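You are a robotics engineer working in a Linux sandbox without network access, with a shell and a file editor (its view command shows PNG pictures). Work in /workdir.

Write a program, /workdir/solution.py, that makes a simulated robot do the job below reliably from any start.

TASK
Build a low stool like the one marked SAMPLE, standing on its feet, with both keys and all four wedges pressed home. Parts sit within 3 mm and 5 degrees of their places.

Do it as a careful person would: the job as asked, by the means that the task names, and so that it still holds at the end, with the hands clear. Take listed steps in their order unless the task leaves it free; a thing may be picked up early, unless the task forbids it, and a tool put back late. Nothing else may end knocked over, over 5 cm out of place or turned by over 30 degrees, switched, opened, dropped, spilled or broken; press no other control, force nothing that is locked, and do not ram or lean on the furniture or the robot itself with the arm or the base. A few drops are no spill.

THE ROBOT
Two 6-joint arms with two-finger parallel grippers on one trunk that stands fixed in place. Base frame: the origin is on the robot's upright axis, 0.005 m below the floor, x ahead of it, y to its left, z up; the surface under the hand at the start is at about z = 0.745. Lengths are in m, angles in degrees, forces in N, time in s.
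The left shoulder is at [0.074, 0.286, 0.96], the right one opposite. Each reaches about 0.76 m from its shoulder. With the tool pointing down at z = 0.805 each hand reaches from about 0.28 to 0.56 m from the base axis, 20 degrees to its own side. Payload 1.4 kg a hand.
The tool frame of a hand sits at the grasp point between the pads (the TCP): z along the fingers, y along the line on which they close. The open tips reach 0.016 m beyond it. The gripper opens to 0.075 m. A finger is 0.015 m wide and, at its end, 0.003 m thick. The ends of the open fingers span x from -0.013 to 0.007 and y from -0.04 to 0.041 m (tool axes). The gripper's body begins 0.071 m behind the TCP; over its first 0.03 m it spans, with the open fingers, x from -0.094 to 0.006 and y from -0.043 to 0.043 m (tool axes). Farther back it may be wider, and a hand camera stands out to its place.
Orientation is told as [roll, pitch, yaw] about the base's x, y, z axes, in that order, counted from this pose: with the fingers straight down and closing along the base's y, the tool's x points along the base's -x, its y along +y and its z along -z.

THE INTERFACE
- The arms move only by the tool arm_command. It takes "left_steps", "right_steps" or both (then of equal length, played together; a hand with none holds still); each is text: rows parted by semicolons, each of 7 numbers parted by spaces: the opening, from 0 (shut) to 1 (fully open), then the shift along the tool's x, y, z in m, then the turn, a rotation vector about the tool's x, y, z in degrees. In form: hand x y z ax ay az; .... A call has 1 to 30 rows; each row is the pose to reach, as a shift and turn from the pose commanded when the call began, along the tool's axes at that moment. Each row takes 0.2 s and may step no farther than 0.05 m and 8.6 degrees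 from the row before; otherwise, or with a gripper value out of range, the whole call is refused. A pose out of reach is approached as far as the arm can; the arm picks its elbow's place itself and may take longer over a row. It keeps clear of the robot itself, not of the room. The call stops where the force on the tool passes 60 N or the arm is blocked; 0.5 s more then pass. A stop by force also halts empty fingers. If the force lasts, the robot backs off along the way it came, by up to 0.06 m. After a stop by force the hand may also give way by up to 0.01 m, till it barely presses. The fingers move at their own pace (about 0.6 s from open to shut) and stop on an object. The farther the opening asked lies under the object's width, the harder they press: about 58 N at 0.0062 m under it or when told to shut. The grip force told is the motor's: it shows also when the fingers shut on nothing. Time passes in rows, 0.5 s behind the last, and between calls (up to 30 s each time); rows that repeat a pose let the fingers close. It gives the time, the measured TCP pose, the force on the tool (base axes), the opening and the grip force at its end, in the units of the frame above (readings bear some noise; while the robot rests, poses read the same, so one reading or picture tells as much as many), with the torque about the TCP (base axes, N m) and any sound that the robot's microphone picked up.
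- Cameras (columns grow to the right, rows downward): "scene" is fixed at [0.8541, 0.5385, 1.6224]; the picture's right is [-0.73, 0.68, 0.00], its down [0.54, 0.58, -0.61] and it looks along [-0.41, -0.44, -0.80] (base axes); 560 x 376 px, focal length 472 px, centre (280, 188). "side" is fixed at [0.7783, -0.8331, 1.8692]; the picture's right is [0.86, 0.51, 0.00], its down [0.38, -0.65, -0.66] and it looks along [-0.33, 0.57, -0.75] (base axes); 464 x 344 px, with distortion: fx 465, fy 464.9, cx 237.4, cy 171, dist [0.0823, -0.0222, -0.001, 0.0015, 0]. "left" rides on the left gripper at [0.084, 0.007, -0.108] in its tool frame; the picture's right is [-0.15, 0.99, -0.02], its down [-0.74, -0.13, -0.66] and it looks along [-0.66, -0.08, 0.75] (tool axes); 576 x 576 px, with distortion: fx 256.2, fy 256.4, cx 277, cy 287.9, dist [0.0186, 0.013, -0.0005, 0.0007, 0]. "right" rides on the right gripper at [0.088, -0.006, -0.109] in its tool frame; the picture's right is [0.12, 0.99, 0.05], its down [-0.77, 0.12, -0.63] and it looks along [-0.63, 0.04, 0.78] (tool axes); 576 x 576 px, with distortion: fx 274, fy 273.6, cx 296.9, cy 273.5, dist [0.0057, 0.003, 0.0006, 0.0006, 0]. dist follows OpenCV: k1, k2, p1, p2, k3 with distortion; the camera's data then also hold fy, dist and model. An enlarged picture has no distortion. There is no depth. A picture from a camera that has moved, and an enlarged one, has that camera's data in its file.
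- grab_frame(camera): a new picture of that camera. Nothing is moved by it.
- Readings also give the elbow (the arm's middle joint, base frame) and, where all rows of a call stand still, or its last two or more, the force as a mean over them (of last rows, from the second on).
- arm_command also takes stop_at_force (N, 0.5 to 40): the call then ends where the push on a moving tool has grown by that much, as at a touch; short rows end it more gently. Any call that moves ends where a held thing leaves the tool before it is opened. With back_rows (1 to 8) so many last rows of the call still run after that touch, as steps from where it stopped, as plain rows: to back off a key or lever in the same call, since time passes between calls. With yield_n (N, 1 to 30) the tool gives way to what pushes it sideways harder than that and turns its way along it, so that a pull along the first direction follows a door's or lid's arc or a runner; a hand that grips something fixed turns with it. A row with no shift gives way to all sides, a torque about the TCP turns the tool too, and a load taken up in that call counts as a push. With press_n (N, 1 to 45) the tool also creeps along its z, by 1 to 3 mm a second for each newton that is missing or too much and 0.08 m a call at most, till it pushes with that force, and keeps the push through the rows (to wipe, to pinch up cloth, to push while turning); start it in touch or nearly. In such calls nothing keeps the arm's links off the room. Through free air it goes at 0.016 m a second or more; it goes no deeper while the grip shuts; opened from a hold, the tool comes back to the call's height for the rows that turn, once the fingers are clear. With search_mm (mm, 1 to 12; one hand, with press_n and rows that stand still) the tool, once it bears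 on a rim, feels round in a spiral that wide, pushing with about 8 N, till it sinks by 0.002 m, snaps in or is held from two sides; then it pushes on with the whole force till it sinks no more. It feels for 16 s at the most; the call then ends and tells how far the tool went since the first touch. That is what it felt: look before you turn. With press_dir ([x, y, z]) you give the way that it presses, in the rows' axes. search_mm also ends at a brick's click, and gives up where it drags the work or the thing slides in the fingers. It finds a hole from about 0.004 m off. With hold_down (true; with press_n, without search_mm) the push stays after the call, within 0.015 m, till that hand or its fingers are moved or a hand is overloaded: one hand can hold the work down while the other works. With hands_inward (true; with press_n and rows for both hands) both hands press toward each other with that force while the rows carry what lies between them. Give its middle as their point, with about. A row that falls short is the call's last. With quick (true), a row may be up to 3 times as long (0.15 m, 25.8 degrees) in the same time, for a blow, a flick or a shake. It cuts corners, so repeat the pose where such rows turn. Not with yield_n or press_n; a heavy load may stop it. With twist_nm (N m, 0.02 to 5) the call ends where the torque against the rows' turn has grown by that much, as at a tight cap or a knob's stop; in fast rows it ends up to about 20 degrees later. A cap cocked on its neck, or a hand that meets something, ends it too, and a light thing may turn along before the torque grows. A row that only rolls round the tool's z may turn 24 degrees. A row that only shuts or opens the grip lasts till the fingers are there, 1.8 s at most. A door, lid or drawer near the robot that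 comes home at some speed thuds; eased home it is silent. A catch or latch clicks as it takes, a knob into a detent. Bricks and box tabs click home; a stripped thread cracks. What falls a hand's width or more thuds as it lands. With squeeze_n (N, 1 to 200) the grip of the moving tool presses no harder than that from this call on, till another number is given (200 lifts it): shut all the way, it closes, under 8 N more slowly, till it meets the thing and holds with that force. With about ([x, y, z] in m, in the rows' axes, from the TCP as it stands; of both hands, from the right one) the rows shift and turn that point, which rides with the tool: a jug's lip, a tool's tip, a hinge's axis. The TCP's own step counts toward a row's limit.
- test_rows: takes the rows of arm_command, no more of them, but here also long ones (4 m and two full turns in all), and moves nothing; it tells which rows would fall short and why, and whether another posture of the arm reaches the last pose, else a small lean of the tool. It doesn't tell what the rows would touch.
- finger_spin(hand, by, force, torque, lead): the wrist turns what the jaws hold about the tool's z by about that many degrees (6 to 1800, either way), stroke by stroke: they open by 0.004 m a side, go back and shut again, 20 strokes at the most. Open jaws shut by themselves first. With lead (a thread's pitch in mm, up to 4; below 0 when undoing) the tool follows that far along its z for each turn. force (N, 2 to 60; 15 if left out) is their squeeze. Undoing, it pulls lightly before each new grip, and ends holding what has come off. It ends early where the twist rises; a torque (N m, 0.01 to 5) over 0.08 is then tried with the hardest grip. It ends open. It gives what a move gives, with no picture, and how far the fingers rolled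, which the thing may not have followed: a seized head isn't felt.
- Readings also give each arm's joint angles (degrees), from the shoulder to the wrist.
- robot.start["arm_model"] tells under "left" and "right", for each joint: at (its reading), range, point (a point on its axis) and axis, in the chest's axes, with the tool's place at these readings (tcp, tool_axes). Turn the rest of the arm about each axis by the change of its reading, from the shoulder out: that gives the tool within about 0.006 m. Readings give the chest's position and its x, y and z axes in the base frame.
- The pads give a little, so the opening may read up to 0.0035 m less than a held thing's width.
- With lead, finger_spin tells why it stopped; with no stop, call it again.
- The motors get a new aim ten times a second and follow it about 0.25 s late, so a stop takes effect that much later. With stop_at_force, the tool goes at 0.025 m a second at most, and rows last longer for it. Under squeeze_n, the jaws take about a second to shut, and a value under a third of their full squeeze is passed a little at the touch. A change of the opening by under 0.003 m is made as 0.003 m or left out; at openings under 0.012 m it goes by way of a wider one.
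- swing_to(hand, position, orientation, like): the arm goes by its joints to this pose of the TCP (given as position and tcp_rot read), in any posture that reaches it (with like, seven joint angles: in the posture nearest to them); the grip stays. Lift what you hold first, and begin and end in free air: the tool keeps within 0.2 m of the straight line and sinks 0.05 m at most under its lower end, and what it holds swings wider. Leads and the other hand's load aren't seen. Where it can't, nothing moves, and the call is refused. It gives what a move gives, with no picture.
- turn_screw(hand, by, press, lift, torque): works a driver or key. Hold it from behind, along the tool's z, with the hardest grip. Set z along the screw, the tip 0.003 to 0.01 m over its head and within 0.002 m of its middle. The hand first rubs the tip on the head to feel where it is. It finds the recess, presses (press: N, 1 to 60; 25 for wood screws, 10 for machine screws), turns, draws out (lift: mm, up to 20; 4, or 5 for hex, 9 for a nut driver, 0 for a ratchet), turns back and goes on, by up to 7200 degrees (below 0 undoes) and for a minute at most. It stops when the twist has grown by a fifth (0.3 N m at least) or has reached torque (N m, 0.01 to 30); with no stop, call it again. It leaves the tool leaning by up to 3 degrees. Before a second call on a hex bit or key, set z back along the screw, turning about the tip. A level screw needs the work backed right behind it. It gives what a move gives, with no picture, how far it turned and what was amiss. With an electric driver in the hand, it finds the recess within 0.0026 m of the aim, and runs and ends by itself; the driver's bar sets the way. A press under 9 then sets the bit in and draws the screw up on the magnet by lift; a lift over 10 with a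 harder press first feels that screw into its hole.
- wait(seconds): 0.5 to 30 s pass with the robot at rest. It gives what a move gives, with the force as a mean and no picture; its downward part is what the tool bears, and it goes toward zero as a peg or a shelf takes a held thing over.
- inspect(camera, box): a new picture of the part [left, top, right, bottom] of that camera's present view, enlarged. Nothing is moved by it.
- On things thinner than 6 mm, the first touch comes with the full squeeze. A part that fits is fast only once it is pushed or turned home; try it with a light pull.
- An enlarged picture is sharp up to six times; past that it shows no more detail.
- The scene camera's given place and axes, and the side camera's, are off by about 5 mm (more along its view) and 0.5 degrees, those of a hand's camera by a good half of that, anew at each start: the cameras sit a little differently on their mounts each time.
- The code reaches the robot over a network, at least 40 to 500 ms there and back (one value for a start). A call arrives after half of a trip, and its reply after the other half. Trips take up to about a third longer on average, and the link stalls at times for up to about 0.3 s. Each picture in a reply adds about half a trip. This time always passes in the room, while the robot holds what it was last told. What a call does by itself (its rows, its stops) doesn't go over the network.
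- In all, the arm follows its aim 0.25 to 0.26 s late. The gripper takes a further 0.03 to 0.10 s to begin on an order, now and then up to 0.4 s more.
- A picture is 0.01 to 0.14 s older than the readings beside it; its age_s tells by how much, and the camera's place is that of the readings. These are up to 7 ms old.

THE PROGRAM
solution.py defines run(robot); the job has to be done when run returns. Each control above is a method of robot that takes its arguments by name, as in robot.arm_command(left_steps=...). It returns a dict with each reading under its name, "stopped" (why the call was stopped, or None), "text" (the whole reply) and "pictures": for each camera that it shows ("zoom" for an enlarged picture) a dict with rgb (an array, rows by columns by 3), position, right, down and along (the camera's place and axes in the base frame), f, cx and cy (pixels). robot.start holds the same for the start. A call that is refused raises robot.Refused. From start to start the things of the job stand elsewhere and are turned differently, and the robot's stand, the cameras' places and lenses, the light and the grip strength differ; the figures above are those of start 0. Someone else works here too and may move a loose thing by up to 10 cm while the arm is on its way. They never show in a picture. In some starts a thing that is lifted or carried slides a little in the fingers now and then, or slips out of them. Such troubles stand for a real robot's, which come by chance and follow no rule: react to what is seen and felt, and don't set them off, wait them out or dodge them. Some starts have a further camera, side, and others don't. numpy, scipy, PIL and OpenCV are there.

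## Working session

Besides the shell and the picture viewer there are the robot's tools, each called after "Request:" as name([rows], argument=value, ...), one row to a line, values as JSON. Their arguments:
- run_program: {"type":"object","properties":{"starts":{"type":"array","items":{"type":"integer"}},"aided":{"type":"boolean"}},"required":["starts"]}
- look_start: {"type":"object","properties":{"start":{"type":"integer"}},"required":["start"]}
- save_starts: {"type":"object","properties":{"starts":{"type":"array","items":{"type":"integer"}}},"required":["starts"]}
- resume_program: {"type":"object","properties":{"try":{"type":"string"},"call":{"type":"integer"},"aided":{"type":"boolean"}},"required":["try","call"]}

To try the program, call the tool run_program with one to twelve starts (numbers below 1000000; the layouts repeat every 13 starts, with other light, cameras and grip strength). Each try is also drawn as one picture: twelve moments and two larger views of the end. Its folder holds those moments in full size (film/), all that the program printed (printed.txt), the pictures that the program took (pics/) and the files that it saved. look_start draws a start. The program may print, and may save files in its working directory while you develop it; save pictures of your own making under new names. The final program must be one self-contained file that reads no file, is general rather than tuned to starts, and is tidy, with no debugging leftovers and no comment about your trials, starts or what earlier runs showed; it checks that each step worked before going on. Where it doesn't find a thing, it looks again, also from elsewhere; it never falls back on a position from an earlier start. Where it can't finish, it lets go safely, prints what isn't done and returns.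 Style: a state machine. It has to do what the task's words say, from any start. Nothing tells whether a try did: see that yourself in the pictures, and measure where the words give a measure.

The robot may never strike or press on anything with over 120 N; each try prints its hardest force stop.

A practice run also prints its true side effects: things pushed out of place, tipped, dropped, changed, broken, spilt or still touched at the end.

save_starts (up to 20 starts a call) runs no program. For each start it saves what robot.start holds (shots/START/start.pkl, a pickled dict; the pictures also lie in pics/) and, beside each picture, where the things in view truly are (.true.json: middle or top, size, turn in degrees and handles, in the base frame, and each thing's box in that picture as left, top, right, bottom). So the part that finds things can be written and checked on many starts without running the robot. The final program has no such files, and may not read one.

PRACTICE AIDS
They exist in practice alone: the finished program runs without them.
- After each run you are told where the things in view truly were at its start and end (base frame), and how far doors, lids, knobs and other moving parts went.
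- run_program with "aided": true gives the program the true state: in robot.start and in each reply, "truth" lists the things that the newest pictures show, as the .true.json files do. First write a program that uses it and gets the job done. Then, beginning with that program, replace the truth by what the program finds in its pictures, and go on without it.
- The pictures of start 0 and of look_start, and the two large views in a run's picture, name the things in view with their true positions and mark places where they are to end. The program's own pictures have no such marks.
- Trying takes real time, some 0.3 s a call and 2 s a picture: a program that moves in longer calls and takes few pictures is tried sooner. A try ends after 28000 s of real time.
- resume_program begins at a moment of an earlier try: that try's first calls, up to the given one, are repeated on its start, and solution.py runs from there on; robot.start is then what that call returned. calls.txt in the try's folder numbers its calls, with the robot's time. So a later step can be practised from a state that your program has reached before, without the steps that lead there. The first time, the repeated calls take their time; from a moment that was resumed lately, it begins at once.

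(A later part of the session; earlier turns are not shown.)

```bash
cd /workdir && cat src/a_base.py src/c_parts.py src/i_skill.py
```

```text
import collections
import contextlib
import copy
import functools
import itertools
import math

import cv2
import numpy as np
from scipy.spatial import ConvexHull
from scipy.spatial.transform import Rotation

# ----------------------------------------------------------------------------
# Poses (4 x 4 matrices) and arm kinematics
# ----------------------------------------------------------------------------

HANDS = ("left", "right")
X, Y, Z = np.eye(3)
DOWN = np.diag([-1.0, 1.0, -1.0])


def rot(axis, degrees):
    return Rotation.from_rotvec(np.radians(degrees) * np.asarray(axis, float)).as_matrix()


def pose(p=(0, 0, 0), R=None):
    T = np.eye(4)
    T[:3, 3] = p
    if R is not None:
        T[:3, :3] = R
    return T


WORLD = np.eye(4)
HALF_TURN = pose(R=rot(Z, 180))


def flat_pose(x, y, z, yaw):
    return pose((x, y, z), rot(Z, yaw))


def inv(T):
    return pose(-T[:3, :3].T @ T[:3, 3], T[:3, :3].T)


def apply(T, points):
    return np.asarray(points, float) @ T[:3, :3].T + T[:3, 3]


def shifted(T, shift):
    return pose(T[:3, 3] + shift, T[:3, :3])


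def lifted(T, height):
    """A pose, or a stack of them, raised by a height."""
    return pose(height * Z) @ T


def rotvec(R):
    return Rotation.from_matrix(R[:3, :3]).as_rotvec()


def turned(vector):
    return Rotation.from_rotvec(vector).as_matrix()


def angle_between(A, B):
    cosine = (np.trace(A[:3, :3].T @ B[:3, :3]) - 1) / 2
    return math.degrees(math.acos(min(1.0, max(-1.0, cosine))))


def distance(A, B):
    return float(np.linalg.norm(A[:3, 3] - B[:3, 3]))


def yaw_of(T):
    return math.degrees(math.atan2(T[1, 0] - T[0, 1], T[0, 0] + T[1, 1]))


def tilt_of(T):
    return math.degrees(math.acos(min(1.0, max(-1.0, T[2, 2]))))


def wrap(degrees, period=360.0):
    return (degrees + period / 2) % period - period / 2


def unit(v):
    return np.asarray(v, float) / max(np.linalg.norm(v), 1e-12)


def blend(A, B, t):
    R = A[:3, :3] @ turned(t * rotvec(A[:3, :3].T @ B[:3, :3]))
    return pose((1 - t) * A[:3, 3] + t * B[:3, 3], R)


# ----------------------------------------------------------------------------
# The stool's parts, the racks and the robot, in millimetres at scale 1.
# In the stool's frame x runs along the stretcher, y across and z up from the bench.
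# ----------------------------------------------------------------------------


def make_part_shapes():
    def prong(side):
        levels = ((10, 0.4, 15, 114), (10, 2.4, 15, 127.2), (8, 2.83, 13, 130))
        return loft(*[(-x, x, 34 + side * inner, 34 + side * outer, z) for x, inner, outer, z in levels])

    toe = np.vstack([box(-21, 21, 35.4, 66, 0, 24), box(-21, 21, 82, 82, 0, 12)[:4], [(21, 82, 0), (21, 82, 12)]])
    nose = np.vstack([box(119, 137, -12, 12, 7, 37), [(141, y, z) for y in (-9.2, 9.2) for z in (9.8, 34.2)]])
    stub = loft((-8, 8, -33, 33, -18), (-10, 10, -35, 35, -15), (-10, 10, -35, 35, 0))
    pieces = {
        "foot": mirrored([np.unique(toe, axis=0)], Y) + mirrored([box(10.4, 21, -35.4, 35.4, 0, 24)], X)
        + [box(-10.4, 10.4, -35.4, 35.4, 0, 5)],
        "end": mirrored([box(-10, 10, 12.4, 63, 0, 110), box(-10, 10, 19, 49, 110, 114), prong(1), prong(-1)], Y)
        + [box(-10, 10, -12.4, 12.4, 0, 38.6), box(-10, 10, -12.4, 12.4, 69.4, 110), stub],
        "stretcher": [box(-85, 85, -12, 12, 0, 44)]
        + mirrored([box(85, 103, -12, 12, 7, 37), nose] + mirrored([box(103, 119, 5.4, 12, 7, 37)], Y), X),
        "board": [box(-84.6, 84.6, -28, 28, 0, 18)]
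        + mirrored([box(105.4, 140, -28, 28, 0, 18)] + mirrored([box(84.6, 105.4, 15.4, 28, 0, 18)], Y), X),
        "key": [loft((-4.75, 4.75, -5, 5, 0), (-8.75, 8.75, -5, 5, 64))],
        "wedge": [loft((-9.5, 9.5, -0.65, 0.65, 0), (-9.5, 9.5, -3.63, 3.63, 36))],
        "end rack": [box(-65, 65, -52, 52, 0, 22)],
        "key rack": [box(-95, 95, -47.5, 47.5, 0, 22)],
        "racked ends": mirrored([box(30, 50, -63, 63, 0, 140)], X),
    }
    trestle = [np.vstack(mirrored([toe], Y)) + (95, 0, 0), box(85, 105, -63, 63, 24, 134), box(105, 141, -12, 12, 63, 93),
               loft((105, 114.5, -5, 5, 57), (105, 122.5, -5, 5, 121))]
    seat = [box(-140, 140, 6, 62, 134, 152)] + mirrored([box(85, 105, 19, 49, 152, 154), box(85.5, 104.5, 31, 37, 154, 172)], X)
    pieces["sample"] = mirrored(trestle, X) + mirrored(seat, Y) + [box(-85, 85, -12, 12, 56, 100)]
    return {kind: Shape(solid) for kind, solid in pieces.items()}


SHAPES = make_part_shapes()
PINS = ("key", "wedge")  # the parts of dark wood
# The ways in which a part may rest: upright first, then each a quarter turn farther from it.
RESTS = {"foot": [np.eye(3), rot(Y, 90), rot(Y, 180)], "board": [np.eye(3), rot(X, 90)], "stretcher": [np.eye(3), rot(X, 90)],
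         "end": [np.eye(3), rot(Y, 90), rot(X, 90) @ rot(Y, 90)],
         "key": [np.eye(3), rot(X, 90), rot(Y, 86.4)], "wedge": [np.eye(3), rot(X, 85.3)]}


def rest_of(kind, T):
    """Which of its rests a part at a pose is nearest to."""
    return int(np.argmax([R[2] @ T[2, :3] for R in RESTS[kind]]))


def is_overturned(kind, T):
    """Whether a part lies on a face from which no hand can bring it upright in one go."""
    return kind not in PINS and rest_of(kind, T) > (kind == "end")


def resting(kind, T):
    """The turn of the rest that a part at a pose is nearest to, either way round."""
    return max((R @ rot(Z, yaw) for R in RESTS[kind] for yaw in (0, 180)), key=lambda R: R[2] @ T[2, :3])


def settled(kind, scale, T):
    """The pose on the plane z = 0 into which a part drops about its lowest corner."""
    corners, rest = SHAPES[kind].corners * scale, resting(kind, T)
    R, pivot = rot(Z, yaw_of(T[:3, :3] @ rest.T)) @ rest, corners[(corners @ T[2, :3]).argmin()]
    return pose((*(apply(T, pivot) - R @ pivot)[:2], -(corners @ R[2]).min()), R)


def lying_pose(shape, scale, rest):
    """The pose of a shape that rests in some way on the plane z = 0, its middle over the origin."""
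    corners = shape.corners @ rest.T * scale
    low, high = corners.min(0), corners.max(0)
    return pose(-np.r_[(low + high)[:2] / 2, low[2]], rest)


def half_turn(kind, scale, axis):
    """Half a turn of a part about its middle."""
    middle = SHAPES[kind].middle * scale
    return pose(middle, rot(axis, 180)) @ pose(-middle)


def plainest(kind, scale, T):
    """Of the poses in which a part looks the same, the one nearest to a listed rest."""
    twins = [T] + [T @ half_turn(kind, scale, axis) for axis in ((X, Y, Z) if kind in ("board", "stretcher") else (Z,))]
    return max(twins, key=lambda twin: max(R[2] @ twin[2, :3] for R in RESTS[kind]))


def drum(x, radius, z0, z1):
    ring = np.radians(np.arange(22.5, 360, 45))
    return np.array([(x + radius * math.cos(a), radius * math.sin(a), z) for a in ring for z in (z0, z1)])


def finger_shape(side):
    """One finger in tool axes, with its pad at y = 0."""
    levels = [(-4, 0, 2.2, 16), (-25, 0, 6.5, -9), (-44, 0.7, 14, -27), (-64, 1.3, 19.5, -40),
              (-95, 2, 25, -52), (-95, 2, 25, -70)]
    rings = [(back, 7, side * inner, side * outer, z) for back, inner, outer, z in levels]
    return Shape([loft(a, b) for a, b in zip(rings, rings[1:])], 0.005, creases=False)


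def palm_shape(mount):
    """The gripper's body with its camera on a stalk, in tool axes."""
    lens = apply(pose(mount[:3, 3] * 1000, mount[:3, :3]), box(-11, 11, -11, 11, -21, 4))
    _, y, z = lens.mean(0)
    stalk = box(-16, lens[:, 0].mean() - 8, min(y, 0) - 5, max(y, 0) + 5, z - 7, z + 3)
    return Shape([box(-95, 7, -43, 43, -88, -61), box(-94, -70, -18, 18, -107, -88), drum(-44, 32, -198, -88),
                  lens, stalk], 0.01, creases=False)


def link_shapes():
    """Upper arm, forearm and wrist, each in the frame of the joint that drives it."""
    return [Shape(pieces, 0.02, creases=False) for pieces in (
        [box(-40, 40, -45, 45, -40, 300)],
        [box(-92, 36, -42, 42, -38, 70), box(-92, -28, -36, 36, 70, 278)],
        [box(-34, 34, -36, 36, -32, 45), box(-98, -30, -32, 32, 20, 110)])]


def trunk_shape():
    return Shape([box(-110, 160, -450, 450, 815, 900), box(-80, 80, -80, 80, 0, 815), box(-90, 20, -50, 50, 900, 1500)]
                 + mirrored([box(10, 110, 250, 350, 900, 1000)], Y), 0.03, creases=False)


# ----------------------------------------------------------------------------
# Handling parts
# ----------------------------------------------------------------------------

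HOVER = 0.045


def is_amiss(report, node):
    """Whether a fit's report says that a thing doesn't show where it should."""
    share, weight = report.get(node, (1, 0))
    return (share * weight + 3) / (weight + 3) < 0.5


class Hands:
    """Taking, carrying and releasing parts, with a look before and after each."""

    def __init__(self, rig):
        self.rig, self.scene = rig, rig.scene
        self.towed = {}

    def mm(self, x, y, z):
        """A shift in the stool's millimetres."""
        return pose(np.array([x, y, z]) * self.scene.scale / 1000)

    def middle(self, node):
        return apply(node.world(), node.shape.middle * self.scene.scale)

    def lowest(self, node, T=None):
        """The height of a thing's lowest point, as it is or at a pose."""
        return heights(self.scene.solid(node, (node.world() if T is None else T)[None]))[0]

    # -- looking -------------------------------------------------------------

    def unsettle(self, node, millimetres):
        """Allow that a thing has slid in the fingers, or on what it stands on."""
        holder = next((arm for arm in self.rig.arms.values() if arm.load is node), None)
        if holder:
            self.scene.loosen(node, millimetres * np.array([1, 0.05, 1]), millimetres * np.array([0.1, 1.4, 0.1]), holder.tool.T)
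        else:
            self.scene.loosen(node, millimetres * np.array([1, 1, 0]), millimetres * np.array([0, 0, 0.5]), WORLD)

    def follow(self):
        """A foot goes where the end that stands in it goes."""
        for foot, end in self.towed.items():
            T = end.world()
            self.scene.reset(foot, self.rig.bench, flat_pose(*T[:2, 3], 0, yaw_of(T)), (1, 1, 0), (0, 0, 1))

    def shove(self, node, millimetres):
        """Allow that a thing, with all that it is built into, has been shifted well."""
        root = next(link for link in node.chain() if link.parent.parent is None)
        self.unsettle(root, millimetres)
        if root is not node:
            self.scene.loosen(node, 1.5, 1.5)

    def pictures(self, arms, point=None, span=0.15):
        """Views from some hands, and close ones round a point from all cameras that see it; anew if a hand stirs meanwhile."""
        rig = self.rig
        close = [name for name, camera in rig.cameras.items()
                 if point is not None and distance(camera.world(), pose(point)) > 1.1 * span and rig.sees(name, point, span)]
        for _ in range(3):
            views = [rig.picture(arm.hand) for arm in arms]
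            tools = [arm.tool.T for arm in arms]
            views += [rig.picture(name, point, span) for name in close[::-1]][::-1]
            if all(distance(arm.tool.T, T) < 0.0002 and angle_between(arm.tool.T, T) < 0.04 for arm, T in zip(arms, tools)):
                break
            if DEBUG: print('   stirred')
        return views

    def compare(self, views, subjects=(), shift=6):
        """Fit the scene to some views, in which the subjects may have shifted by some millimetres."""
        self.follow()
        report = self.rig.fit(views, subjects, lambda node: self.shove(node, shift))
        if DEBUG: DEBUG.looked(self, views, report, subjects)
        return report

    def watch(self, arms, subjects=(), point=None, span=0.15, shift=6):
        """Look with some hands, and closely round a point; the subjects must show about where expected."""
        report = self.compare(self.pictures(arms, point, span), subjects, shift)
        for node in subjects:
            if is_amiss(report, node):
                raise Setback("the %s isn't where it should be" % node.kind, node)
        return report

    def look_round(self, point, span, count=3):
        """Go to places from which the free hands see a point, the best one last, and yield the views at each."""
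        for arm, T in self.rig.vantages(point, span, count)[::-1]:
            with contextlib.suppress(NoWay):
                self.go(arm, T, FULL_OPENING)
                yield self.pictures([arm], point, span)

    def examine(self, arm, part, subjects=()):
        """Look at a part with one hand; at a small one also closely."""
        small = part.shape.radius < 0.05
        return self.watch([arm], [part, *subjects], self.middle(part) if small else None, 0.1)

    # -- moving --------------------------------------------------------------

    def rest(self, arm, turn=45, wary=()):
        """Put an empty hand up and aside, well clear of the other arm, looking toward the middle of the bench."""
        usual, wary = tool_pose((0.29, 0.34 * arm.side, 1.02), -turn * arm.side, 15), [*wary, *self.rig.partner(arm)]
        for swing in (0, 20, 40, 60):
            T = pose(arm.shoulder, rot(Z, swing * arm.side)) @ pose(-arm.shoulder) @ usual
            if all(clearances(body, wary, 0.07)[0] > 0.06 for body, _ in arm.bodies([inverse(arm.hand, T)], FULL_OPENING)):
                break
        if distance(arm.tool.T, T) > 0.04 or angle_between(arm.tool.T, T) > 10:
            self.rig.travel(arm, T)

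    def go(self, arm, T, opening=None):
        """Take a tool through free air to a pose; the other hand first makes room, if it is empty."""
        for other in self.rig.free_arms():
            if other is not arm and arm.leeway(T) > -1:
                self.rest(other, wary=arm.solids(inverse(arm.hand, T), arm.width))
        if opening is not None:
            arm.grip = opening / FULL_OPENING
        self.rig.travel(arm, T)

    @staticmethod
    def tool_for(arm, T):
        """The tool's pose that gives its load a pose."""
        return T @ inv(arm.load.T)

    def bring(self, arm, *poses, step=0.012, forces=()):
        """Take a load straight through some poses, its origin exerting a force at each."""
        leads = [arm.yielding(force, T[:3, 3]) for force, T in zip(forces, poses)]
        self.rig.glide(arm, *[self.tool_for(arm, T) for T in poses], step=step, leads=leads)

    def carry(self, arm, T, subjects=()):
        """Take a load through free air to a pose, and see how it sits in the fingers there."""
        self.go(arm, self.tool_for(arm, T))
        self.unsettle(arm.load, 0.4)
        self.examine(arm, arm.load, subjects)

    def line_up(self, arm, goal, subjects, mouths, helpers=()):
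        """Bring a load before the mouths of its joints, as closely as looking again allows; the goal is a function."""
        mouths = np.atleast_2d(mouths)
        self.bring(arm, goal())
        self.unsettle(arm.load, 0.3)
        self.watch([arm, *helpers], [arm.load, *subjects], mouths.mean(0), 0.12 + np.ptp(mouths, axis=0).max())
        self.rig.settle(arm, self.tool_for(arm, goal()), 0.0014, mouths)
        arm.way_out = arm.tool.T

    # -- taking and releasing ------------------------------------------------

    def take(self, part, plan):
        """Come down on a part and shut the fingers on it."""
        rig, arm = self.rig, plan.arm

        def target(height):
            return lifted(part.world() @ plan.flip @ plan.grasp, height)

        if DEBUG: DEBUG.plan(part, plan)
        self.go(arm, target(HOVER), plan.opening)
        if part.parent is rig.bench:
            self.unsettle(part, 5)
        if part not in self.watch([arm], [part]):
            raise Setback("the %s is out of sight" % part.kind, part)
        rig.glide(arm, target(0.014))
        self.watch([arm], [part])
        arm.trim(0.5)
        rig.glide(arm, target(0), step=0.006)
        rig.settle(arm, target(0), 0.002, tries=3)
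        rig.set_grip(arm, 0, 5)
        if abs(arm.width + 0.0007 - plan.width) > 0.0025:
            rig.set_grip(arm, plan.opening)
            raise Setback("the fingers didn't shut squarely on the %s" % part.kind, part)
        self.attach(part, plan)

    def attach(self, part, plan):
        """The pads square and centre the part that they hold."""
        arm = plan.arm
        T = inv(arm.tool.T) @ part.world() @ plan.flip
        axis = np.abs(T[1, :3]).argmax()
        R = turned(np.cross(T[:3, axis] * np.sign(T[1, axis]), Y)) @ T[:3, :3]
        pinched = apply(inv(T), PAD)
        pinched[axis] = apply(plan.grasp, PAD)[axis]
        self.scene.reset(part, arm.tool, pose(PAD - R @ pinched, R), (1.2, 0.5, 1.2), (0.4, 2, 0.4), arm.tool.T)
        arm.load, arm.gripped, arm.source, arm.fumbles = part, plan.width, part.world(), 0
        arm.locate(arm.q)

    def fetch(self, part, plan):
        """Take a part and lift it clear; higher, if it swings down in the fingers."""
        arm = plan.arm
        self.take(part, plan)
        base = self.lowest(part)
        for _ in range(3):
            arm.way_out = lifted(arm.tool.T, HOVER)
            self.rig.glide(arm, arm.way_out)
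            arm.trim(0.7)
            self.examine(arm, part)
            if self.lowest(part) > base + HOVER / 4:
                break

    def back_out(self, arm):
        """After a setback, take a load out of the joint that it was going into, and see how it sits in the fingers."""
        arm.fumbles += 1
        if arm.way_out is not None:
            way_out, arm.way_out = arm.way_out, None
            self.rig.glide(arm, way_out, step=0.005)
        part = arm.load
        if is_amiss(self.compare(self.pictures([arm], self.middle(part), 3 * part.shape.radius), [part], 15), part):
            arm.fumbles += 1

    def release(self, arm, parent, T, millimetres, degrees, slack=0.014):
        """Open the fingers; the part is then expected at a pose against a new parent."""
        part = arm.load
        self.rig.set_grip(arm, arm.gripped + slack)
        arm.load = arm.way_out = None
        self.scene.reset(part, parent, T, millimetres, degrees)
        arm.locate(arm.q)

    def let_slip(self, arm):
        """Open the fingers; the part is expected where it was taken from, if that is below, or else on the bench."""
        T = arm.load.world()
        below = np.linalg.norm((T - arm.source)[:2, 3]) < 0.015
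        T = arm.source if below else lifted(T, self.rig.floor() - self.lowest(arm.load))
        self.release(arm, self.rig.bench, inv(self.rig.bench.T) @ T, *ASKEW)

    def shed(self, arm, T):
        """Lower a load by feel toward a pose, however it hangs in the fingers, and let go."""
        tool = self.tool_for(arm, T)
        self.go(arm, lifted(tool, 0.07))
        self.rig.sink(arm, tool[:3, 3], tool[2, 3], TOUCH)
        self.rig.relax(arm)
        self.let_slip(arm)
        self.withdraw(arm)

    def withdraw(self, arm, height=HOVER):
        """Raise an empty hand in the plane of its pads, on a slant where that gives it more room."""
        rig, T = self.rig, arm.tool.T
        obstacles, level = rig.things() + rig.partner(arm), unit(np.cross(T[:3, 1], Z))

        def goal(slant):
            return shifted(T, height * (np.cross(level, T[:3, 1]) + slant * level))

        def merit(slant):
            path = straight(arm, T, goal(slant), height / 6)
            gaps = [-1] if path is None else rig.room(arm, path, arm.width, obstacles)
            return min(gaps) + np.mean(gaps) - 0.002 * abs(slant)

        rig.glide(arm, goal(max((0, -0.4, 0.4, -0.9, 0.9), key=merit)))
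        arm.trim(0.7)

    def move(self, part, plan):
        """Fetch a part and set it on the bench at the end of a plan's way.

        If it is set on an edge, the finger beneath it slides out along the bench and so lets it down."""
        rig, arm, T = self.rig, plan.arm, plan.way[-1]
        self.fetch(part, plan)
        level = lifted(T, -self.lowest(part, T))
        rest = settled(part.kind, self.scene.scale, level)
        force = 4 if angle_between(rest, level) > 5 else 0
        self.carry(arm, lifted(rig.bench.T @ level, 0.04))
        self.bring(arm, lifted(rig.bench.T @ level, 0.006))
        rig.settle(arm, self.tool_for(arm, lifted(rig.bench.T @ level, 0.006)), 0.002, tries=3)
        self.bring(arm, lifted(rig.bench.T @ level, -0.002), step=0.004, forces=[-force * Z])
        self.release(arm, rig.bench, rest, 0.01, 0.01)
        self.unsettle(part, 3 + force)
        if force:
            rig.glide(arm, shifted(arm.tool.T, -0.03 * unit(arm.tool.T[:3, 2] * (1, 1, 0))), step=0.003, leads=[arm.lead])
        self.withdraw(arm)
        self.watch([arm], [part])
```

```bash
cd /workdir && cat src/h_plan.py
```

```text
# ----------------------------------------------------------------------------
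# Choosing grasps, the building site and places to put parts aside
# ----------------------------------------------------------------------------

PAD = np.array([0.0015, 0.0, 0.010])
SPARE = 66  # how many millimetres the first end is drawn out till the second one stands
MOVE = 2.5  # the cost of putting a part down and taking it up again


def both_ways(*values):
    return sorted({sign * value for value in values for sign in (1, -1)})


# For each kind: the axis on which the fingers close, the width there, and the pads' places with their costs.
PINCHES = {
    "foot": [(0, 42, [((0, y, 7), (y / 45) ** 2) for y in both_ways(0, 20, 40, 60)])],
    "board": [(1, 56, [((x, 0, 7), (x / 45) ** 2) for x in both_ways(0, 25, 50, 75, 120)])],
    "stretcher": [(1, 24, [((x, 0, 20), (x / 60) ** 2) for x in both_ways(0, 25, 50, 70, 125)])],
    "end": [(0, 20, [((0, y, 90), (y / 45) ** 2) for y in both_ways(0, 25, 48)]),
            (1, 30, [((0, y, 121), 1.2) for y in both_ways(34)])],
    "key": [(1, 10, [((0, 0, 55), 0.0)]), (0, 16.5, [((0, 0, 57), 1.0)])],
    "wedge": [(0, 19, [((0, 0, 28), 0.0)]), (1, 6.6, [((0, 0, 31), 6.0)])],
}
# The same for parts that have fallen over.
FALLEN_PINCHES = {
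    **PINCHES,
    "foot": [(2, 24, [((-11, y, 12), (y / 30) ** 2) for y in both_ways(0, 25, 50)]),
             (0, 42, [((0, y, 6), (y / 30) ** 2) for y in both_ways(0, 25, 50)])],
    "board": [(2, 18, [((x, 16, 9), (x / 30) ** 2) for x in both_ways(0, 25, 50, 75)])],
    "stretcher": [(2, 44, [((x, 5, 22), (x / 30) ** 2) for x in both_ways(0, 25, 50, 75)])],
    "end": [(0, 20, [((0, 52, z), (z / 45 - 1.2) ** 2) for z in (15, 54, 93)]),
            (1, 50.6, [((-3, y, z), 0.0) for y in both_ways(37.7) for z in (49, 59)]),
            (2, 56.6, [((-5, y, 10.3), 1.0) for y in both_ways(0, 4)]),
            (1, 70, [((0, 0, -8), 1.2)]), PINCHES["end"][1]],
}
TILTS = (-30, -15, 0, 8, 16, 24, 32, 40, 46, 52)
FLIPS = (np.eye(4), HALF_TURN)

# The degrees that the joints and the metres that the hand should have to spare: as a rule, and at a pinch.
Margin = collections.namedtuple("Margin", "leeway room")
MARGINS = Margin(2.5, 0.001), Margin(0.5, -0.0012)

Grasps = collections.namedtuple("Grasps", "T width cost")
Plan = collections.namedtuple("Plan", "arm flip grasp width opening way")


@functools.lru_cache(maxsize=64)
def make_grasps(kind, scale, rest):
    """Tool poses in the frame of a part that rests in some way, with the widths between the pads and the costs."""
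    found, fingers = [], {side: finger_shape(side) for side in (1, -1)}
    lie = lying_pose(SHAPES[kind], scale, RESTS[kind][rest])
    clear = 0.0023 if rest and kind in PINS else 0.0038

    def is_free(T, opening):
        return all(clearances(Solid(finger, 1.0, T[None] @ pose(side * opening / 2 * Y)), [Solid(SHAPES[kind], scale, lie)], 0.002) > 0.0015
                   for side, finger in fingers.items())

    for axis, width, places in (FALLEN_PINCHES if rest else PINCHES)[kind]:
        if abs(lie[2, axis]) < 0.5:
            for (point, cost), side, tilt in itertools.product(places, (0, 180), TILTS + (-38,) * (rest > 0)):
                yaw = side + 90 * (abs(lie[0, axis]) > 0.5)
                T = tool_pose(apply(lie, np.array(point) * scale / 1000), yaw, tilt) @ pose(-PAD)
                T = lifted(T, max(clear - apply(T, fingers[1].corners)[:, 2].min(), 0))
                if not rest or (tilt < 50 and is_free(T, width * scale / 1000 + 0.012)):
                    found.append((inv(lie) @ T, width * scale / 1000, cost + (tilt / 32) ** 2))
    return Grasps(*(np.array([row[i] for row in found]).reshape(shape) for i, shape in enumerate(((-1, 4, 4), -1, -1))))


def make_pokes():
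    """Tool poses that put the shut fingertips on the origin, or a little beside it along x."""
    found = []
    for yaw, tilt, x in itertools.product((0, 90, 180, 270), TILTS, (0, -3, 3)):
        tip = (0.0015 + 0.0055 * np.sign(tilt), 0, 0.016)
        found.append((tool_pose((x / 1000, 0, 0), yaw, tilt) @ pose(np.negative(tip)), 0.0, (x / 6) ** 2 + (tilt / 32) ** 2))
    return Grasps(*map(np.array, zip(*found)))


def make_clamps():
    """Tool poses that put the open fingers astride the origin, closing along x."""
    found = [(tool_pose((0, 0, 0), yaw, tilt) @ pose(-PAD), 0.056, (tilt / 32) ** 2) for yaw in (90, 270) for tilt in TILTS]
    return Grasps(*map(np.array, zip(*found)))


class Slot:
    """A place in the stool, in millimetres, with the offsets along which its part comes and the slot that hosts it."""

    def __init__(self, kind, place, *offsets, lean=0.0, host=None):
        self.kind, self.place, self.offsets, self.part = kind, np.array(place, float), np.array(offsets, float), None
        self.lean, self.host, self.pushes, self.limit, self.driven = lean, host, 0, 0.0, False

    def home(self, scale):
        return pose(self.place * scale / 1000, rot(Y, self.lean))

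    def way(self, scale):
        return np.array([self.home(scale) @ pose(offset * scale / 1000) for offset in self.offsets])


def make_slots():
    """The stool's places in the order of building."""
    feet = [Slot("foot", (x, 0, 0), (0, 0, 40), (0, 0, 0)) for x in (-95, 95)]
    first = Slot("end", (-95, 0, 24), (0, 0, 35), (0, 0, 0), host=feet[0])
    stretcher = Slot("stretcher", (0, 0, 56), (6, 0, 10), (-SPARE, 0, 0))
    second = Slot("end", (95, 0, 24), (0, 0, 35), (-24, 0, 0), (0, 0, 0), host=feet[1])
    keys = [Slot("key", (109.8 * side, 0, 59.6), (0, 0, 44), (0, 0, 24), lean=3.6 * side, host=stretcher) for side in (-1, 1)]
    boards = [Slot("board", (0, y, 134), (0, 0, 32), (0, 0, 0)) for y in (-34, 34)]
    wedges = [Slot("wedge", (end.place[0], y, 138), (0, 0, 24), (0, 0, 6), host=end) for end in (first, second) for y in (-34, 34)]
    return [*feet, first, stretcher, second, *keys, *boards, *wedges]


def flat_poses(x, y, z, yaw):
    poses = np.tile(np.eye(4), (len(x), 1, 1))
    poses[:, :3, :3] = Rotation.from_rotvec(np.outer(yaw, Z), degrees=True).as_matrix()
    poses[:, 0, 3], poses[:, 1, 3], poses[:, 2, 3] = x, y, z
    return poses


def patch(low, high):
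    """Points that cover a rectangle on the bench."""
    x, y = np.meshgrid(*(np.linspace(a, b, int((b - a) / 0.015) + 2) for a, b in zip(low[:2], high[:2])))
    return np.column_stack([x.ravel(), y.ravel(), np.zeros(x.size)])


def plan_gaps(points, poses, solids):
    """For each pose, how far the points stay from some solids as seen from above."""
    cell, origin = 0.002, WORK_AREA[0] - 0.2
    grid = np.ones(((WORK_AREA[1] + 0.2 - origin) / cell).astype(int)[::-1], np.uint8)
    for shape, size, T in solids:
        corners = (apply(T, shape.corners * size)[:, :2] - origin) / cell
        cv2.fillConvexPoly(grid, cv2.convexHull(corners.round().astype(np.int32)), 0)
    moved = points @ poses[:, :2, :3].transpose(0, 2, 1) + poses[:, None, :2, 3]
    return lookup(cv2.distanceTransform(grid, cv2.DIST_L2, 5), (moved - origin) / cell).min(1) * cell


class Planner:
    def __init__(self, rig, parts, slots, edge):
        self.rig, self.scene, self.parts, self.slots, self.edge = rig, rig.scene, parts, slots, edge
        racked = np.mean([part.world()[:3, 3] for part in parts if part.kind not in LOOSE], axis=0)
        self.holder, self.builder = (rig.arms[hand] for hand in (HANDS if racked[1] < 0 else HANDS[::-1]))
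        across = [apply(inv(edge) @ T, shape.corners * size)[:, 0] for shape, size, T in rig.things()]
        self.span = np.concatenate(across).min() - 0.03, np.concatenate(across).max() + 0.08
        self.stool = self.scene.add(Node("stool", rig.bench, np.eye(4)), 0, 0)
        self.holding = []

    @property
    def site(self):
        return self.stool.world()

    def grasps(self, kind, T=WORLD):
        return make_grasps(kind, round(self.scene.scale, 3), rest_of(kind, T))

    def solid(self, kind, T):
        return Solid(SHAPES[kind], self.scene.scale, T)

    def arms_for(self, kind):
        return [self.builder] if kind in ("end", "stretcher") else [self.builder, self.holder]

    # -- grasps --------------------------------------------------------------

    def opening_for(self, arm, start, grasp, width, obstacles, margin):
        """How far to open the fingers to come down freely on a grasp, or None."""
        path = inverse(arm.hand, np.array([lifted(start @ grasp, h) for h in (0, 0.012, 0.025, 0.045)]))
        for slack in (0.02, 0.012):
            opening = min(width + slack, FULL_OPENING)
            if self.rig.room(arm, path, opening, obstacles, limit=0.003).min() > 0.0015 + margin.room / 2:
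                return opening
        return None

    def choose(self, kind, start, way, arms, obstacles, wary=(), margin=MARGINS[0], flips=FLIPS):
        """The easiest plan to take a part, either way round, from a pose along a way; None if there is none.

        The arm stays clear of the obstacles, and well clear of the wary ones."""
        grasps, options = self.grasps(kind, start), []
        for arm, flip in itertools.product(arms, flips):
            poses = np.array([start, lifted(start, 0.045), *way @ flip])
            strains = arm.strain(poses[:, None] @ grasps.T, margin.leeway)
            costs = grasps.cost + strains[:2].max(0) + strains[2:].max(0)
            options += [(costs[g], arm, flip, flip @ grasps.T[g], grasps.width[g]) for g in np.flatnonzero(np.isfinite(costs))]
        best = np.inf, None
        for cost, arm, flip, grasp, width in sorted(options, key=lambda option: option[0])[:150]:
            path = inverse(arm.hand, way @ grasp)
            if cost < best[0] and self.rig.room(arm, path, width + 0.008, obstacles, limit=0.002).min() > margin.room:
                opening = self.opening_for(arm, start @ flip, grasp, width, [*obstacles, *wary, self.solid(kind, start)], margin)
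                gap = min(clearances(body, wary, 0.05).min() for body, _ in arm.bodies(path, width + 0.02))
                if opening and gap > 0.009 + 3 * margin.room and cost + 40 * (0.05 - gap) < best[0]:
                    best = cost + 40 * (0.05 - gap), Plan(arm, flip, grasp, width, opening, way)
        return best[1]

    def approach(self, grasps, way, obstacles):
        """The easiest plan for an empty hand to follow a way in one of some poses."""
        for margin in MARGINS:
            options = [(cost + strain, arm, T, width) for arm in self.rig.free_arms() for strain, T, width, cost
                       in zip(arm.strain(way[:, None] @ grasps.T, margin.leeway).max(0), *grasps) if np.isfinite(strain)]
            for _, arm, T, width in sorted(options, key=lambda option: option[0]):
                if self.rig.room(arm, inverse(arm.hand, way @ T), width, obstacles, limit=0.003).min() > 0.0015 + margin.room:
                    return Plan(arm, np.eye(4), T, width, width, way)
        raise Setback("no hand can get at a key or wedge")

    def hand_costs(self, arm, grasps, poses, obstacles, slack):
        """The costs of grasps, infinite where the hand alone would touch obstacles at one of a part's poses."""
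        costs = grasps.cost.copy()
        for width in np.unique(grasps.width):
            own = np.flatnonzero(grasps.width == width)
            for body, extra in arm.hand_bodies((poses[:, None] @ grasps.T[own]).reshape(-1, 4, 4), width + slack):
                gaps = np.minimum(clearances(body, obstacles, 0.006), heights(body) - self.rig.floor()) - extra
                costs[own[gaps.reshape(len(poses), -1).min(0) < 0.0015]] = np.inf
        return costs

    def taking_costs(self, arm, kind, grasps, start, obstacles):
        poses = np.array([start, lifted(start, 0.02), lifted(start, 0.045)])
        return (self.hand_costs(arm, grasps, poses, obstacles + [self.solid(kind, start)], 0.012)
                + arm.strain(poses[::2, None] @ grasps.T).max(0))

    @staticmethod
    def lying_costs(arm, grasps, spots):
        """The costs of each grasp on a part at each of some free spots."""
        return grasps.cost + np.maximum(*(arm.strain(lifted(spots, h)[:, None] @ grasps.T) for h in (0, 0.045)))

    def twins(self, kind):
        """For each grasp, the one that it becomes when the part is turned by half a turn."""
        T = self.grasps(kind).T
        return np.abs((HALF_TURN @ T)[:, None] - T).sum((2, 3)).argmin(1)

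    # -- the stages of the job, as they should come --------------------------

    def built(self, slot, site):
        """The solids of the stool just before a slot is filled."""
        scale, count = self.scene.scale, self.slots.index(slot)
        drawn = pose(-SPARE * scale / 1000 * X) if count in (3, 4) else np.eye(4)
        return [self.solid(other.kind, site @ (drawn if other.place[0] <= 0 else np.eye(4)) @ other.home(scale))
                for other in self.slots[:count]]

    def supply(self, kind, parts):
        """The parts of a kind in the order of their use, which begins on the holder's side."""
        shoulder = self.holder.links[0].T
        return sorted((part for part in parts if part.kind == kind), key=lambda part: distance(part.world(), shoulder))

    def waiting(self, slot, layout, part=None):
        """The solids around the stool just before a slot is filled, with the parts lying as a layout tells."""
        count = self.slots.index(slot)
        kinds, gone = {other.kind for other in self.slots[count:]}, [other.part for other in self.slots[:count]] + [part]
        return self.rig.things(self.parts) + [self.solid(other.kind, T) for other, T in layout.items()
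                                              if other.kind in kinds and other not in gone]

    def hold(self, slot, end, shift, obstacles, margin=MARGINS[0]):
        """A plan to take an end where it stands and bring it to its slot, shifted along the stool by some millimetres."""
        scale = self.scene.scale
        goal = self.site @ slot.home(scale) @ pose(shift * scale / 1000 * X)
        arm = self.holder if slot is self.slots[2] else self.builder
        return self.choose("end", end, np.array([end, goal]), [arm], obstacles, (), margin, FLIPS[:1])

    def delivery(self, part, start, slot, layout):
        """A plan that would take a part from a pose into a slot when its turn comes, or None."""
        scale = self.scene.scale
        obstacles = self.waiting(slot, layout, part) + self.built(slot, self.site)
        way = self.site @ slot.way(scale)
        wary = self.holding if slot in self.slots[3:5] else []
        return self.choose(part.kind, start, way, self.arms_for(part.kind), obstacles, wary)

    # -- the site ------------------------------------------------------------

    def zone(self):
        """The rectangle, in the stool's frame, that building needs."""
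        return np.array([(-141 - SPARE, -82, 0), (130, 82, 100)]) * self.scene.scale / 1000

    def on_bench(self, points, poses):
        """For each pose, how far the points lie within the bench's known part."""
< truncated lines 269-281 >
...ench(feet, sites) + 0.012, plan_gaps(patch(*self.zone()), sites, fixed))
        sites, costs = sites[room > 0.015], 0.05 / room[room > 0.015]

        def reach(arm, tools, own):
            """At each site, the least cost among some sequences of tool poses."""
            usable = np.flatnonzero(np.isfinite(own))
            totals = [(own[usable] + arm.strain(part[:, None, None] @ tools[:, usable]).max(1)).min(1, initial=np.inf)
                      for part in np.array_split(sites, len(sites) // 300 + 1)]
            return np.concatenate(totals)

        origin = pose(floor * Z)
        for slot in sorted(self.slots, key=lambda slot: -slot.place[2]):
            grasps, way = self.grasps(slot.kind), slot.way(scale)
            tools, kin = way[[0, -1], None] @ grasps.T, self.supply(slot.kind, layout)
            if slot.kind not in LOOSE:
                kin = kin[[other for other in self.slots if other.kind == slot.kind].index(slot):]
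            around = {part: T for part, T in layout.items() if part in kin or part.kind != slot.kind}
            options = []
            for arm in self.arms_for(slot.kind):
                placing = self.hand_costs(arm, grasps, origin @ way, self.built(slot, origin), 0.008)
                taking = np.min([self.taking_costs(arm, slot.kind, grasps, layout[part], self.waiting(slot, around, part))
                                 for part in (kin if slot.kind in LOOSE else kin[:1])], axis=0)
                taking = np.minimum(taking, taking[self.twins(slot.kind)]) - grasps.cost
                options.append(reach(arm, tools, placing + (np.minimum(taking, MOVE) if slot.kind in LOOSE else taking)))
            costs = costs + np.min(options, axis=0)
            if slot is self.slots[2]:
                way = np.array([lifted(way[-1], 0.045), shifted(way[-1], -SPARE * scale / 1000 * X)])
                costs += reach(self.holder, way[:, None] @ grasps.T, grasps.cost)
            if slot.kind == "key":
                head = apply(slot.home(scale), SHAPES["key"].high * Z * scale)
                pokes, way = make_pokes(), np.array([pose(head + height * Z) for height in (0.045, 0)])
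                own = self.hand_costs(self.builder, pokes, origin @ way, self.built(slot, origin), 0.0)
                costs += np.min([reach(arm, way[:, None] @ pokes.T, own) for arm in self.rig.arms.values()], axis=0)
            sites, costs = sites[np.isfinite(costs)], costs[np.isfinite(costs)]
            if DEBUG>1: print("   ",slot.kind,slot.place,len(sites))
            if not len(sites):
                return []
        for part, T in layout.items():
            if part.kind in ("board", "stretcher"):
                costs += MOVE * (plan_gaps(patch(*self.zone()), sites, [self.solid(part.kind, T)]) < 0.02)
        if DEBUG: print('sites',len(sites),np.sort(costs)[:5])
        return sites[np.argsort(costs)]

    def choose_site(self):
        """Settle on the easiest site at which the whole job can be played through."""
        layout = {part: part.world() for part in self.parts}
        tried = []
        for site in self.sites(layout):
            if len(tried) < 40 and all(distance(site, T) > 0.025 or angle_between(site, T) > 15 for T in tried):
                tried.append(site)
                self.stool.T = lifted(site, -self.rig.floor())
                if self.rehearse(dict(layout)):
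                    return site
        return None

    def rehearse(self, layout):
        scale, racked = self.scene.scale, {part: T for part, T in layout.items() if part.kind not in LOOSE}
        end = self.site @ self.slots[2].home(scale)
        hold = self.hold(self.slots[2], end, -SPARE, self.waiting(self.slots[2], racked))
        if hold is None:
            return False
        self.holding = self.holder.solids(inverse(self.holder.hand, hold.way[-1] @ hold.grasp), hold.width)
        for slot in self.slots:
            kin = self.supply(slot.kind, racked)
            if kin:
                part = next((part for part in kin if self.delivery(part, racked[part], slot, racked)), None)
                if DEBUG and not part: print('  no delivery',slot.kind,slot.place)
                if part is None:
                    return False
                del racked[part]
        placed = {}
        for _ in range(12):
            if len(placed) == 2 and not self.unready(layout):
                return True
            move = self.next_move(layout, placed)
            if move is None:
                if DEBUG: print('  stuck',[p.kind for p in self.unready(layout)],len(placed))
                return False
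            part, slot, plan = move
            layout[part] = plan.way[-1]
            if DEBUG: print('  move',part.kind,plan.arm.hand,'slot' if slot else 'aside',plan.way[-1][:2,3].round(2),round(yaw_of(plan.way[-1])),'tilt',round(180-tilt_of(plan.grasp)),'at',apply(plan.grasp,PAD)*1000); getattr(self,'log',[]).append((part,plan.way[-1]))
            if slot:
                placed[part] = slot
        return False

    # -- readying the loose parts --------------------------------------------

    def zone_solid(self):
        return Solid(Shape([box(*(self.zone().T.ravel() * 1000))], creases=False), 1.0, self.site)

    def goals(self, kind):
        return [slot for slot in self.slots if slot.kind == kind and slot.part is None]

    def footprint(self, kind, T):
        """Points in a part's frame that cover what it covers of the bench at a pose."""
        R = resting(kind, T)
        corners = SHAPES[kind].corners @ R.T * self.scene.scale
        return patch(corners.min(0), corners.max(0)) @ R

    def is_ready(self, part, T, layout, slots):
        """Whether a part lying at a pose is off the site and can later be taken from there to any of some slots."""
        return (plan_gaps(self.footprint(part.kind, T), T[None], [self.zone_solid()])[0] > 0.012
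                and all(self.delivery(part, T, slot, layout) for slot in slots))

    def unready(self, layout):
        """The boards and the stretcher that have to be moved before the first end is stood up."""
        return [part for part, T in layout.items() if part.kind in ("board", "stretcher") and not self.slots[2].part
                and not self.is_ready(part, T, layout, self.goals(part.kind))]

    def next_move(self, layout, placed):
        """The next (part, slot or None, plan) that clears the site or sets a foot on it; None if there is none."""
        unready = sorted(self.unready(layout), key=lambda part: part.kind != "stretcher")
        for part in unready:
            plan = self.aside(part, layout, self.goals(part.kind))
            if plan:
                return part, None, plan
        feet = [part for part in layout if part.kind == "foot" and part not in placed]
        for part in unready + feet:
            plan = self.tug(part, layout)
            if plan:
                return part, None, plan
        slots = [slot for slot in self.slots[:2] if slot not in placed.values()]
        for slot, part in itertools.product(slots, feet):
            way, others = self.site @ slot.way(self.scene.scale), self.waiting(self.slots[0], layout, part)
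            if clearances(self.solid("foot", way[-1:]), others, 0.01)[0] > 0.008:
                plan = self.choose("foot", layout[part], way, self.rig.free_arms(), others, self.rig.busy())
                if plan:
                    return part, slot, plan
        for part in feet:
            plan = self.aside(part, layout, slots)
            if plan:
                return part, None, plan
        return None

    def free_spots(self, kind, T, others):
        """Poses on the bench for a part lying as it does at a pose, with their crowding and their gap to the site."""
        lie = lying_pose(SHAPES[kind], self.scene.scale, resting(kind, T))
        x, y, yaw = np.random.default_rng(2).uniform((0.2, -0.75, 0), (0.7, 0.75, 360), (12000, 3)).T
        spots, outline = flat_poses(x, y, self.rig.floor(), yaw) @ lie, self.footprint(kind, T)
        room = np.minimum(plan_gaps(outline, spots, others), self.on_bench(outline, spots) + 0.005)
        spots, room = spots[room > 0.018][:2500], room[room > 0.018][:2500]
        return spots, 0.05 / np.minimum(room, 0.08), plan_gaps(outline, spots, [self.zone_solid()])

    def parking(self, arm):
        """A free place on which a hand can set its load down as it lay; failing that, the one that it came from."""
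        part = arm.load
        spots, crowding, off_site = self.free_spots(part.kind, arm.source, self.rig.things() + self.rig.partner(arm))
        tools = spots @ inv(part.T)
        costs = crowding + (off_site < 0.02) + np.maximum(arm.strain(tools), arm.strain(lifted(tools, 0.04)))
        usable = (index for index in np.argsort(costs)[:100] if np.isfinite(costs[index]))
        return next((spots[index] for index in usable if self.is_passable(arm, spots[[index]])), arm.source)

    def is_passable(self, arm, way):
        """Whether a hand can take its load along a way as it holds it now."""
        tools = way @ inv(arm.load.T)
        return (arm.leeway(tools).min() > -1
                and self.rig.room(arm, inverse(arm.hand, tools), arm.gripped, self.rig.things()).min() > -0.003)

    def aside(self, part, layout, slots):
        """A plan that puts a part where it can later be taken to its slot, or a step nearer to that."""
        scale, kind, start = self.scene.scale, part.kind, layout[part]
        grasps, arms = self.grasps(kind, start), self.rig.free_arms()
        if not len(grasps.T) or (kind not in LOOSE and not rest_of(kind, start)):
            return None
        others, margin = self.waiting(self.slots[0], layout, part), MARGINS[rest_of(kind, start) > 0]
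        spots, crowding, off_site = self.free_spots(kind, start, others)
        lying = {arm: self.lying_costs(arm, grasps, spots) for arm in self.rig.arms.values()}
        bring = np.min([(lying[arm] + self.taking_costs(arm, kind, grasps, start, others)).min(1) for arm in arms], axis=0)
        onward = []
        for slot in slots:
            around, options = self.built(slot, self.site) + self.holding * (slot in self.slots[3:5]), []
            for arm, flip in itertools.product(self.arms_for(kind), FLIPS):
                way = self.site @ slot.way(scale) @ flip
                placing = self.hand_costs(arm, grasps, way, around, 0.008) + arm.strain(way[:, None] @ grasps.T).max(0)
                options.append((lying[arm] + placing).min(1))
            onward.append(np.min(options, axis=0))
        if kind == "foot":
            later = np.min(onward, axis=0) + crowding
        else:
            later = np.where(off_site > 0.022, np.max(onward, axis=0) + crowding + 0.05 / np.maximum(off_site, 0.01), np.inf)
        for hops in range(4):
            costs = bring + later
            for index in np.argsort(costs)[:25]:
                spot = spots[index]
                if np.isfinite(costs[index]) and (kind == "foot" or hops or self.is_ready(part, spot, layout, slots)):
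                    plan = self.choose(kind, start, np.array([lifted(spot, 0.04), spot]), arms, others, self.rig.busy(), margin)
                    if plan:
                        return plan
            later = crowding + np.min([(lying[arm] + (lying[arm] + later[:, None]).min(0, initial=np.inf)).min(1) for arm in arms], axis=0)
        return None

    def handier(self, part, layout, roll=0):
        """A plan that sets a part down in easy reach, rolled by some degrees toward its next face so that it drops onto that."""
        kind, start, arms = part.kind, layout[part], self.rig.free_arms()
        grasps, others = self.grasps(kind, start), self.waiting(self.slots[0], layout, part)
        after, before = (pose(R=RESTS[kind][rest_of(kind, start) - back]) for back in (roll > 0, 0))
        spots, crowding, off_site = self.free_spots(kind, after, others)
        onward = np.min([self.lying_costs(arm, self.grasps(kind, after), spots).min(1) for arm in arms], axis=0)
        spots = spots @ inv(after) @ blend(before, after, roll / 90)
        spots = lifted(spots, self.rig.floor() + 0.006 - heights(self.solid(kind, spots)).min(initial=1))
        steps = np.array([pose(0.045 * before[2, :3]), np.eye(4)])
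        options = []
        for arm in arms:
            costs = (self.taking_costs(arm, kind, grasps, start, others) + self.hand_costs(arm, grasps, spots[:1], [], 0.008)
                     + np.max([arm.strain(spots[:, None] @ step @ grasps.T) for step in steps], axis=0))
            costs = costs.min(1) + onward + crowding + MOVE * (off_site < 0.03)
            options += [(costs[index], arm, spots[index]) for index in np.flatnonzero(np.isfinite(costs))]
        if DEBUG: print('  tip options',len(options),np.sort([o[0] for o in options])[:5])
        plans = (self.choose(kind, start, spot @ steps, [arm], others, self.rig.busy(), MARGINS[1], FLIPS[:1])
                 for _, arm, spot in sorted(options, key=lambda option: option[0])[:60])
        return next(filter(None, plans), None)

    def tug(self, part, layout):
        """For a part that no hand can take squarely: a plan to take it askew, so that the closing fingers turn it."""
        kind, start, arms = part.kind, layout[part], self.rig.free_arms()
        grasps, others = self.grasps(kind, start), self.waiting(self.slots[0], layout, part)
        if any(np.isfinite(self.taking_costs(arm, kind, grasps, start, others)).any() for arm in arms):
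            return None
        options = []
        for arm, skew, (grasp, width, cost) in itertools.product(arms, both_ways(10, 20, 30), zip(*grasps)):
            pivot = apply(start @ grasp, PAD)
            swung = np.array([pose(pivot, rot(Z, share * skew)) @ pose(-pivot) @ start for share in (0.3, 0.65, 1)])
            strain = arm.strain(np.array([swung[-1], lifted(swung[-1], 0.045)]) @ grasp).max()
            if np.isfinite(strain):
                options.append((cost + strain + (skew / 20) ** 2, arm, swung, grasp, width))
        for _, arm, swung, grasp, width in sorted(options, key=lambda option: option[0]):
            path = inverse(arm.hand, np.array([lifted(swung[-1] @ grasp, h) for h in (0, 0.012, 0.025, 0.045)]))
            if (self.rig.room(arm, path, FULL_OPENING, others + [self.solid(kind, start)], limit=0.003).min() > 0.002
                    and clearances(self.solid(kind, swung), others, 0.01).min() > 0.006):
                inward = unit((arm.shoulder - start[:3, 3]) * (1, 1, 0))
                spots = np.array([shifted(swung[-1], pull * inward) for pull in (0.06, 0.03, 0.0)])
                free = (clearances(self.solid(kind, spots), others, 0.02) > 0.018) & (self.on_bench(self.footprint(kind, start), spots) > 0)
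                spot = spots[free.argmax() if free.any() else -1]
                return Plan(arm, inv(start) @ swung[-1], grasp, width, FULL_OPENING, np.array([lifted(spot, 0.04), spot]))
        return None
```

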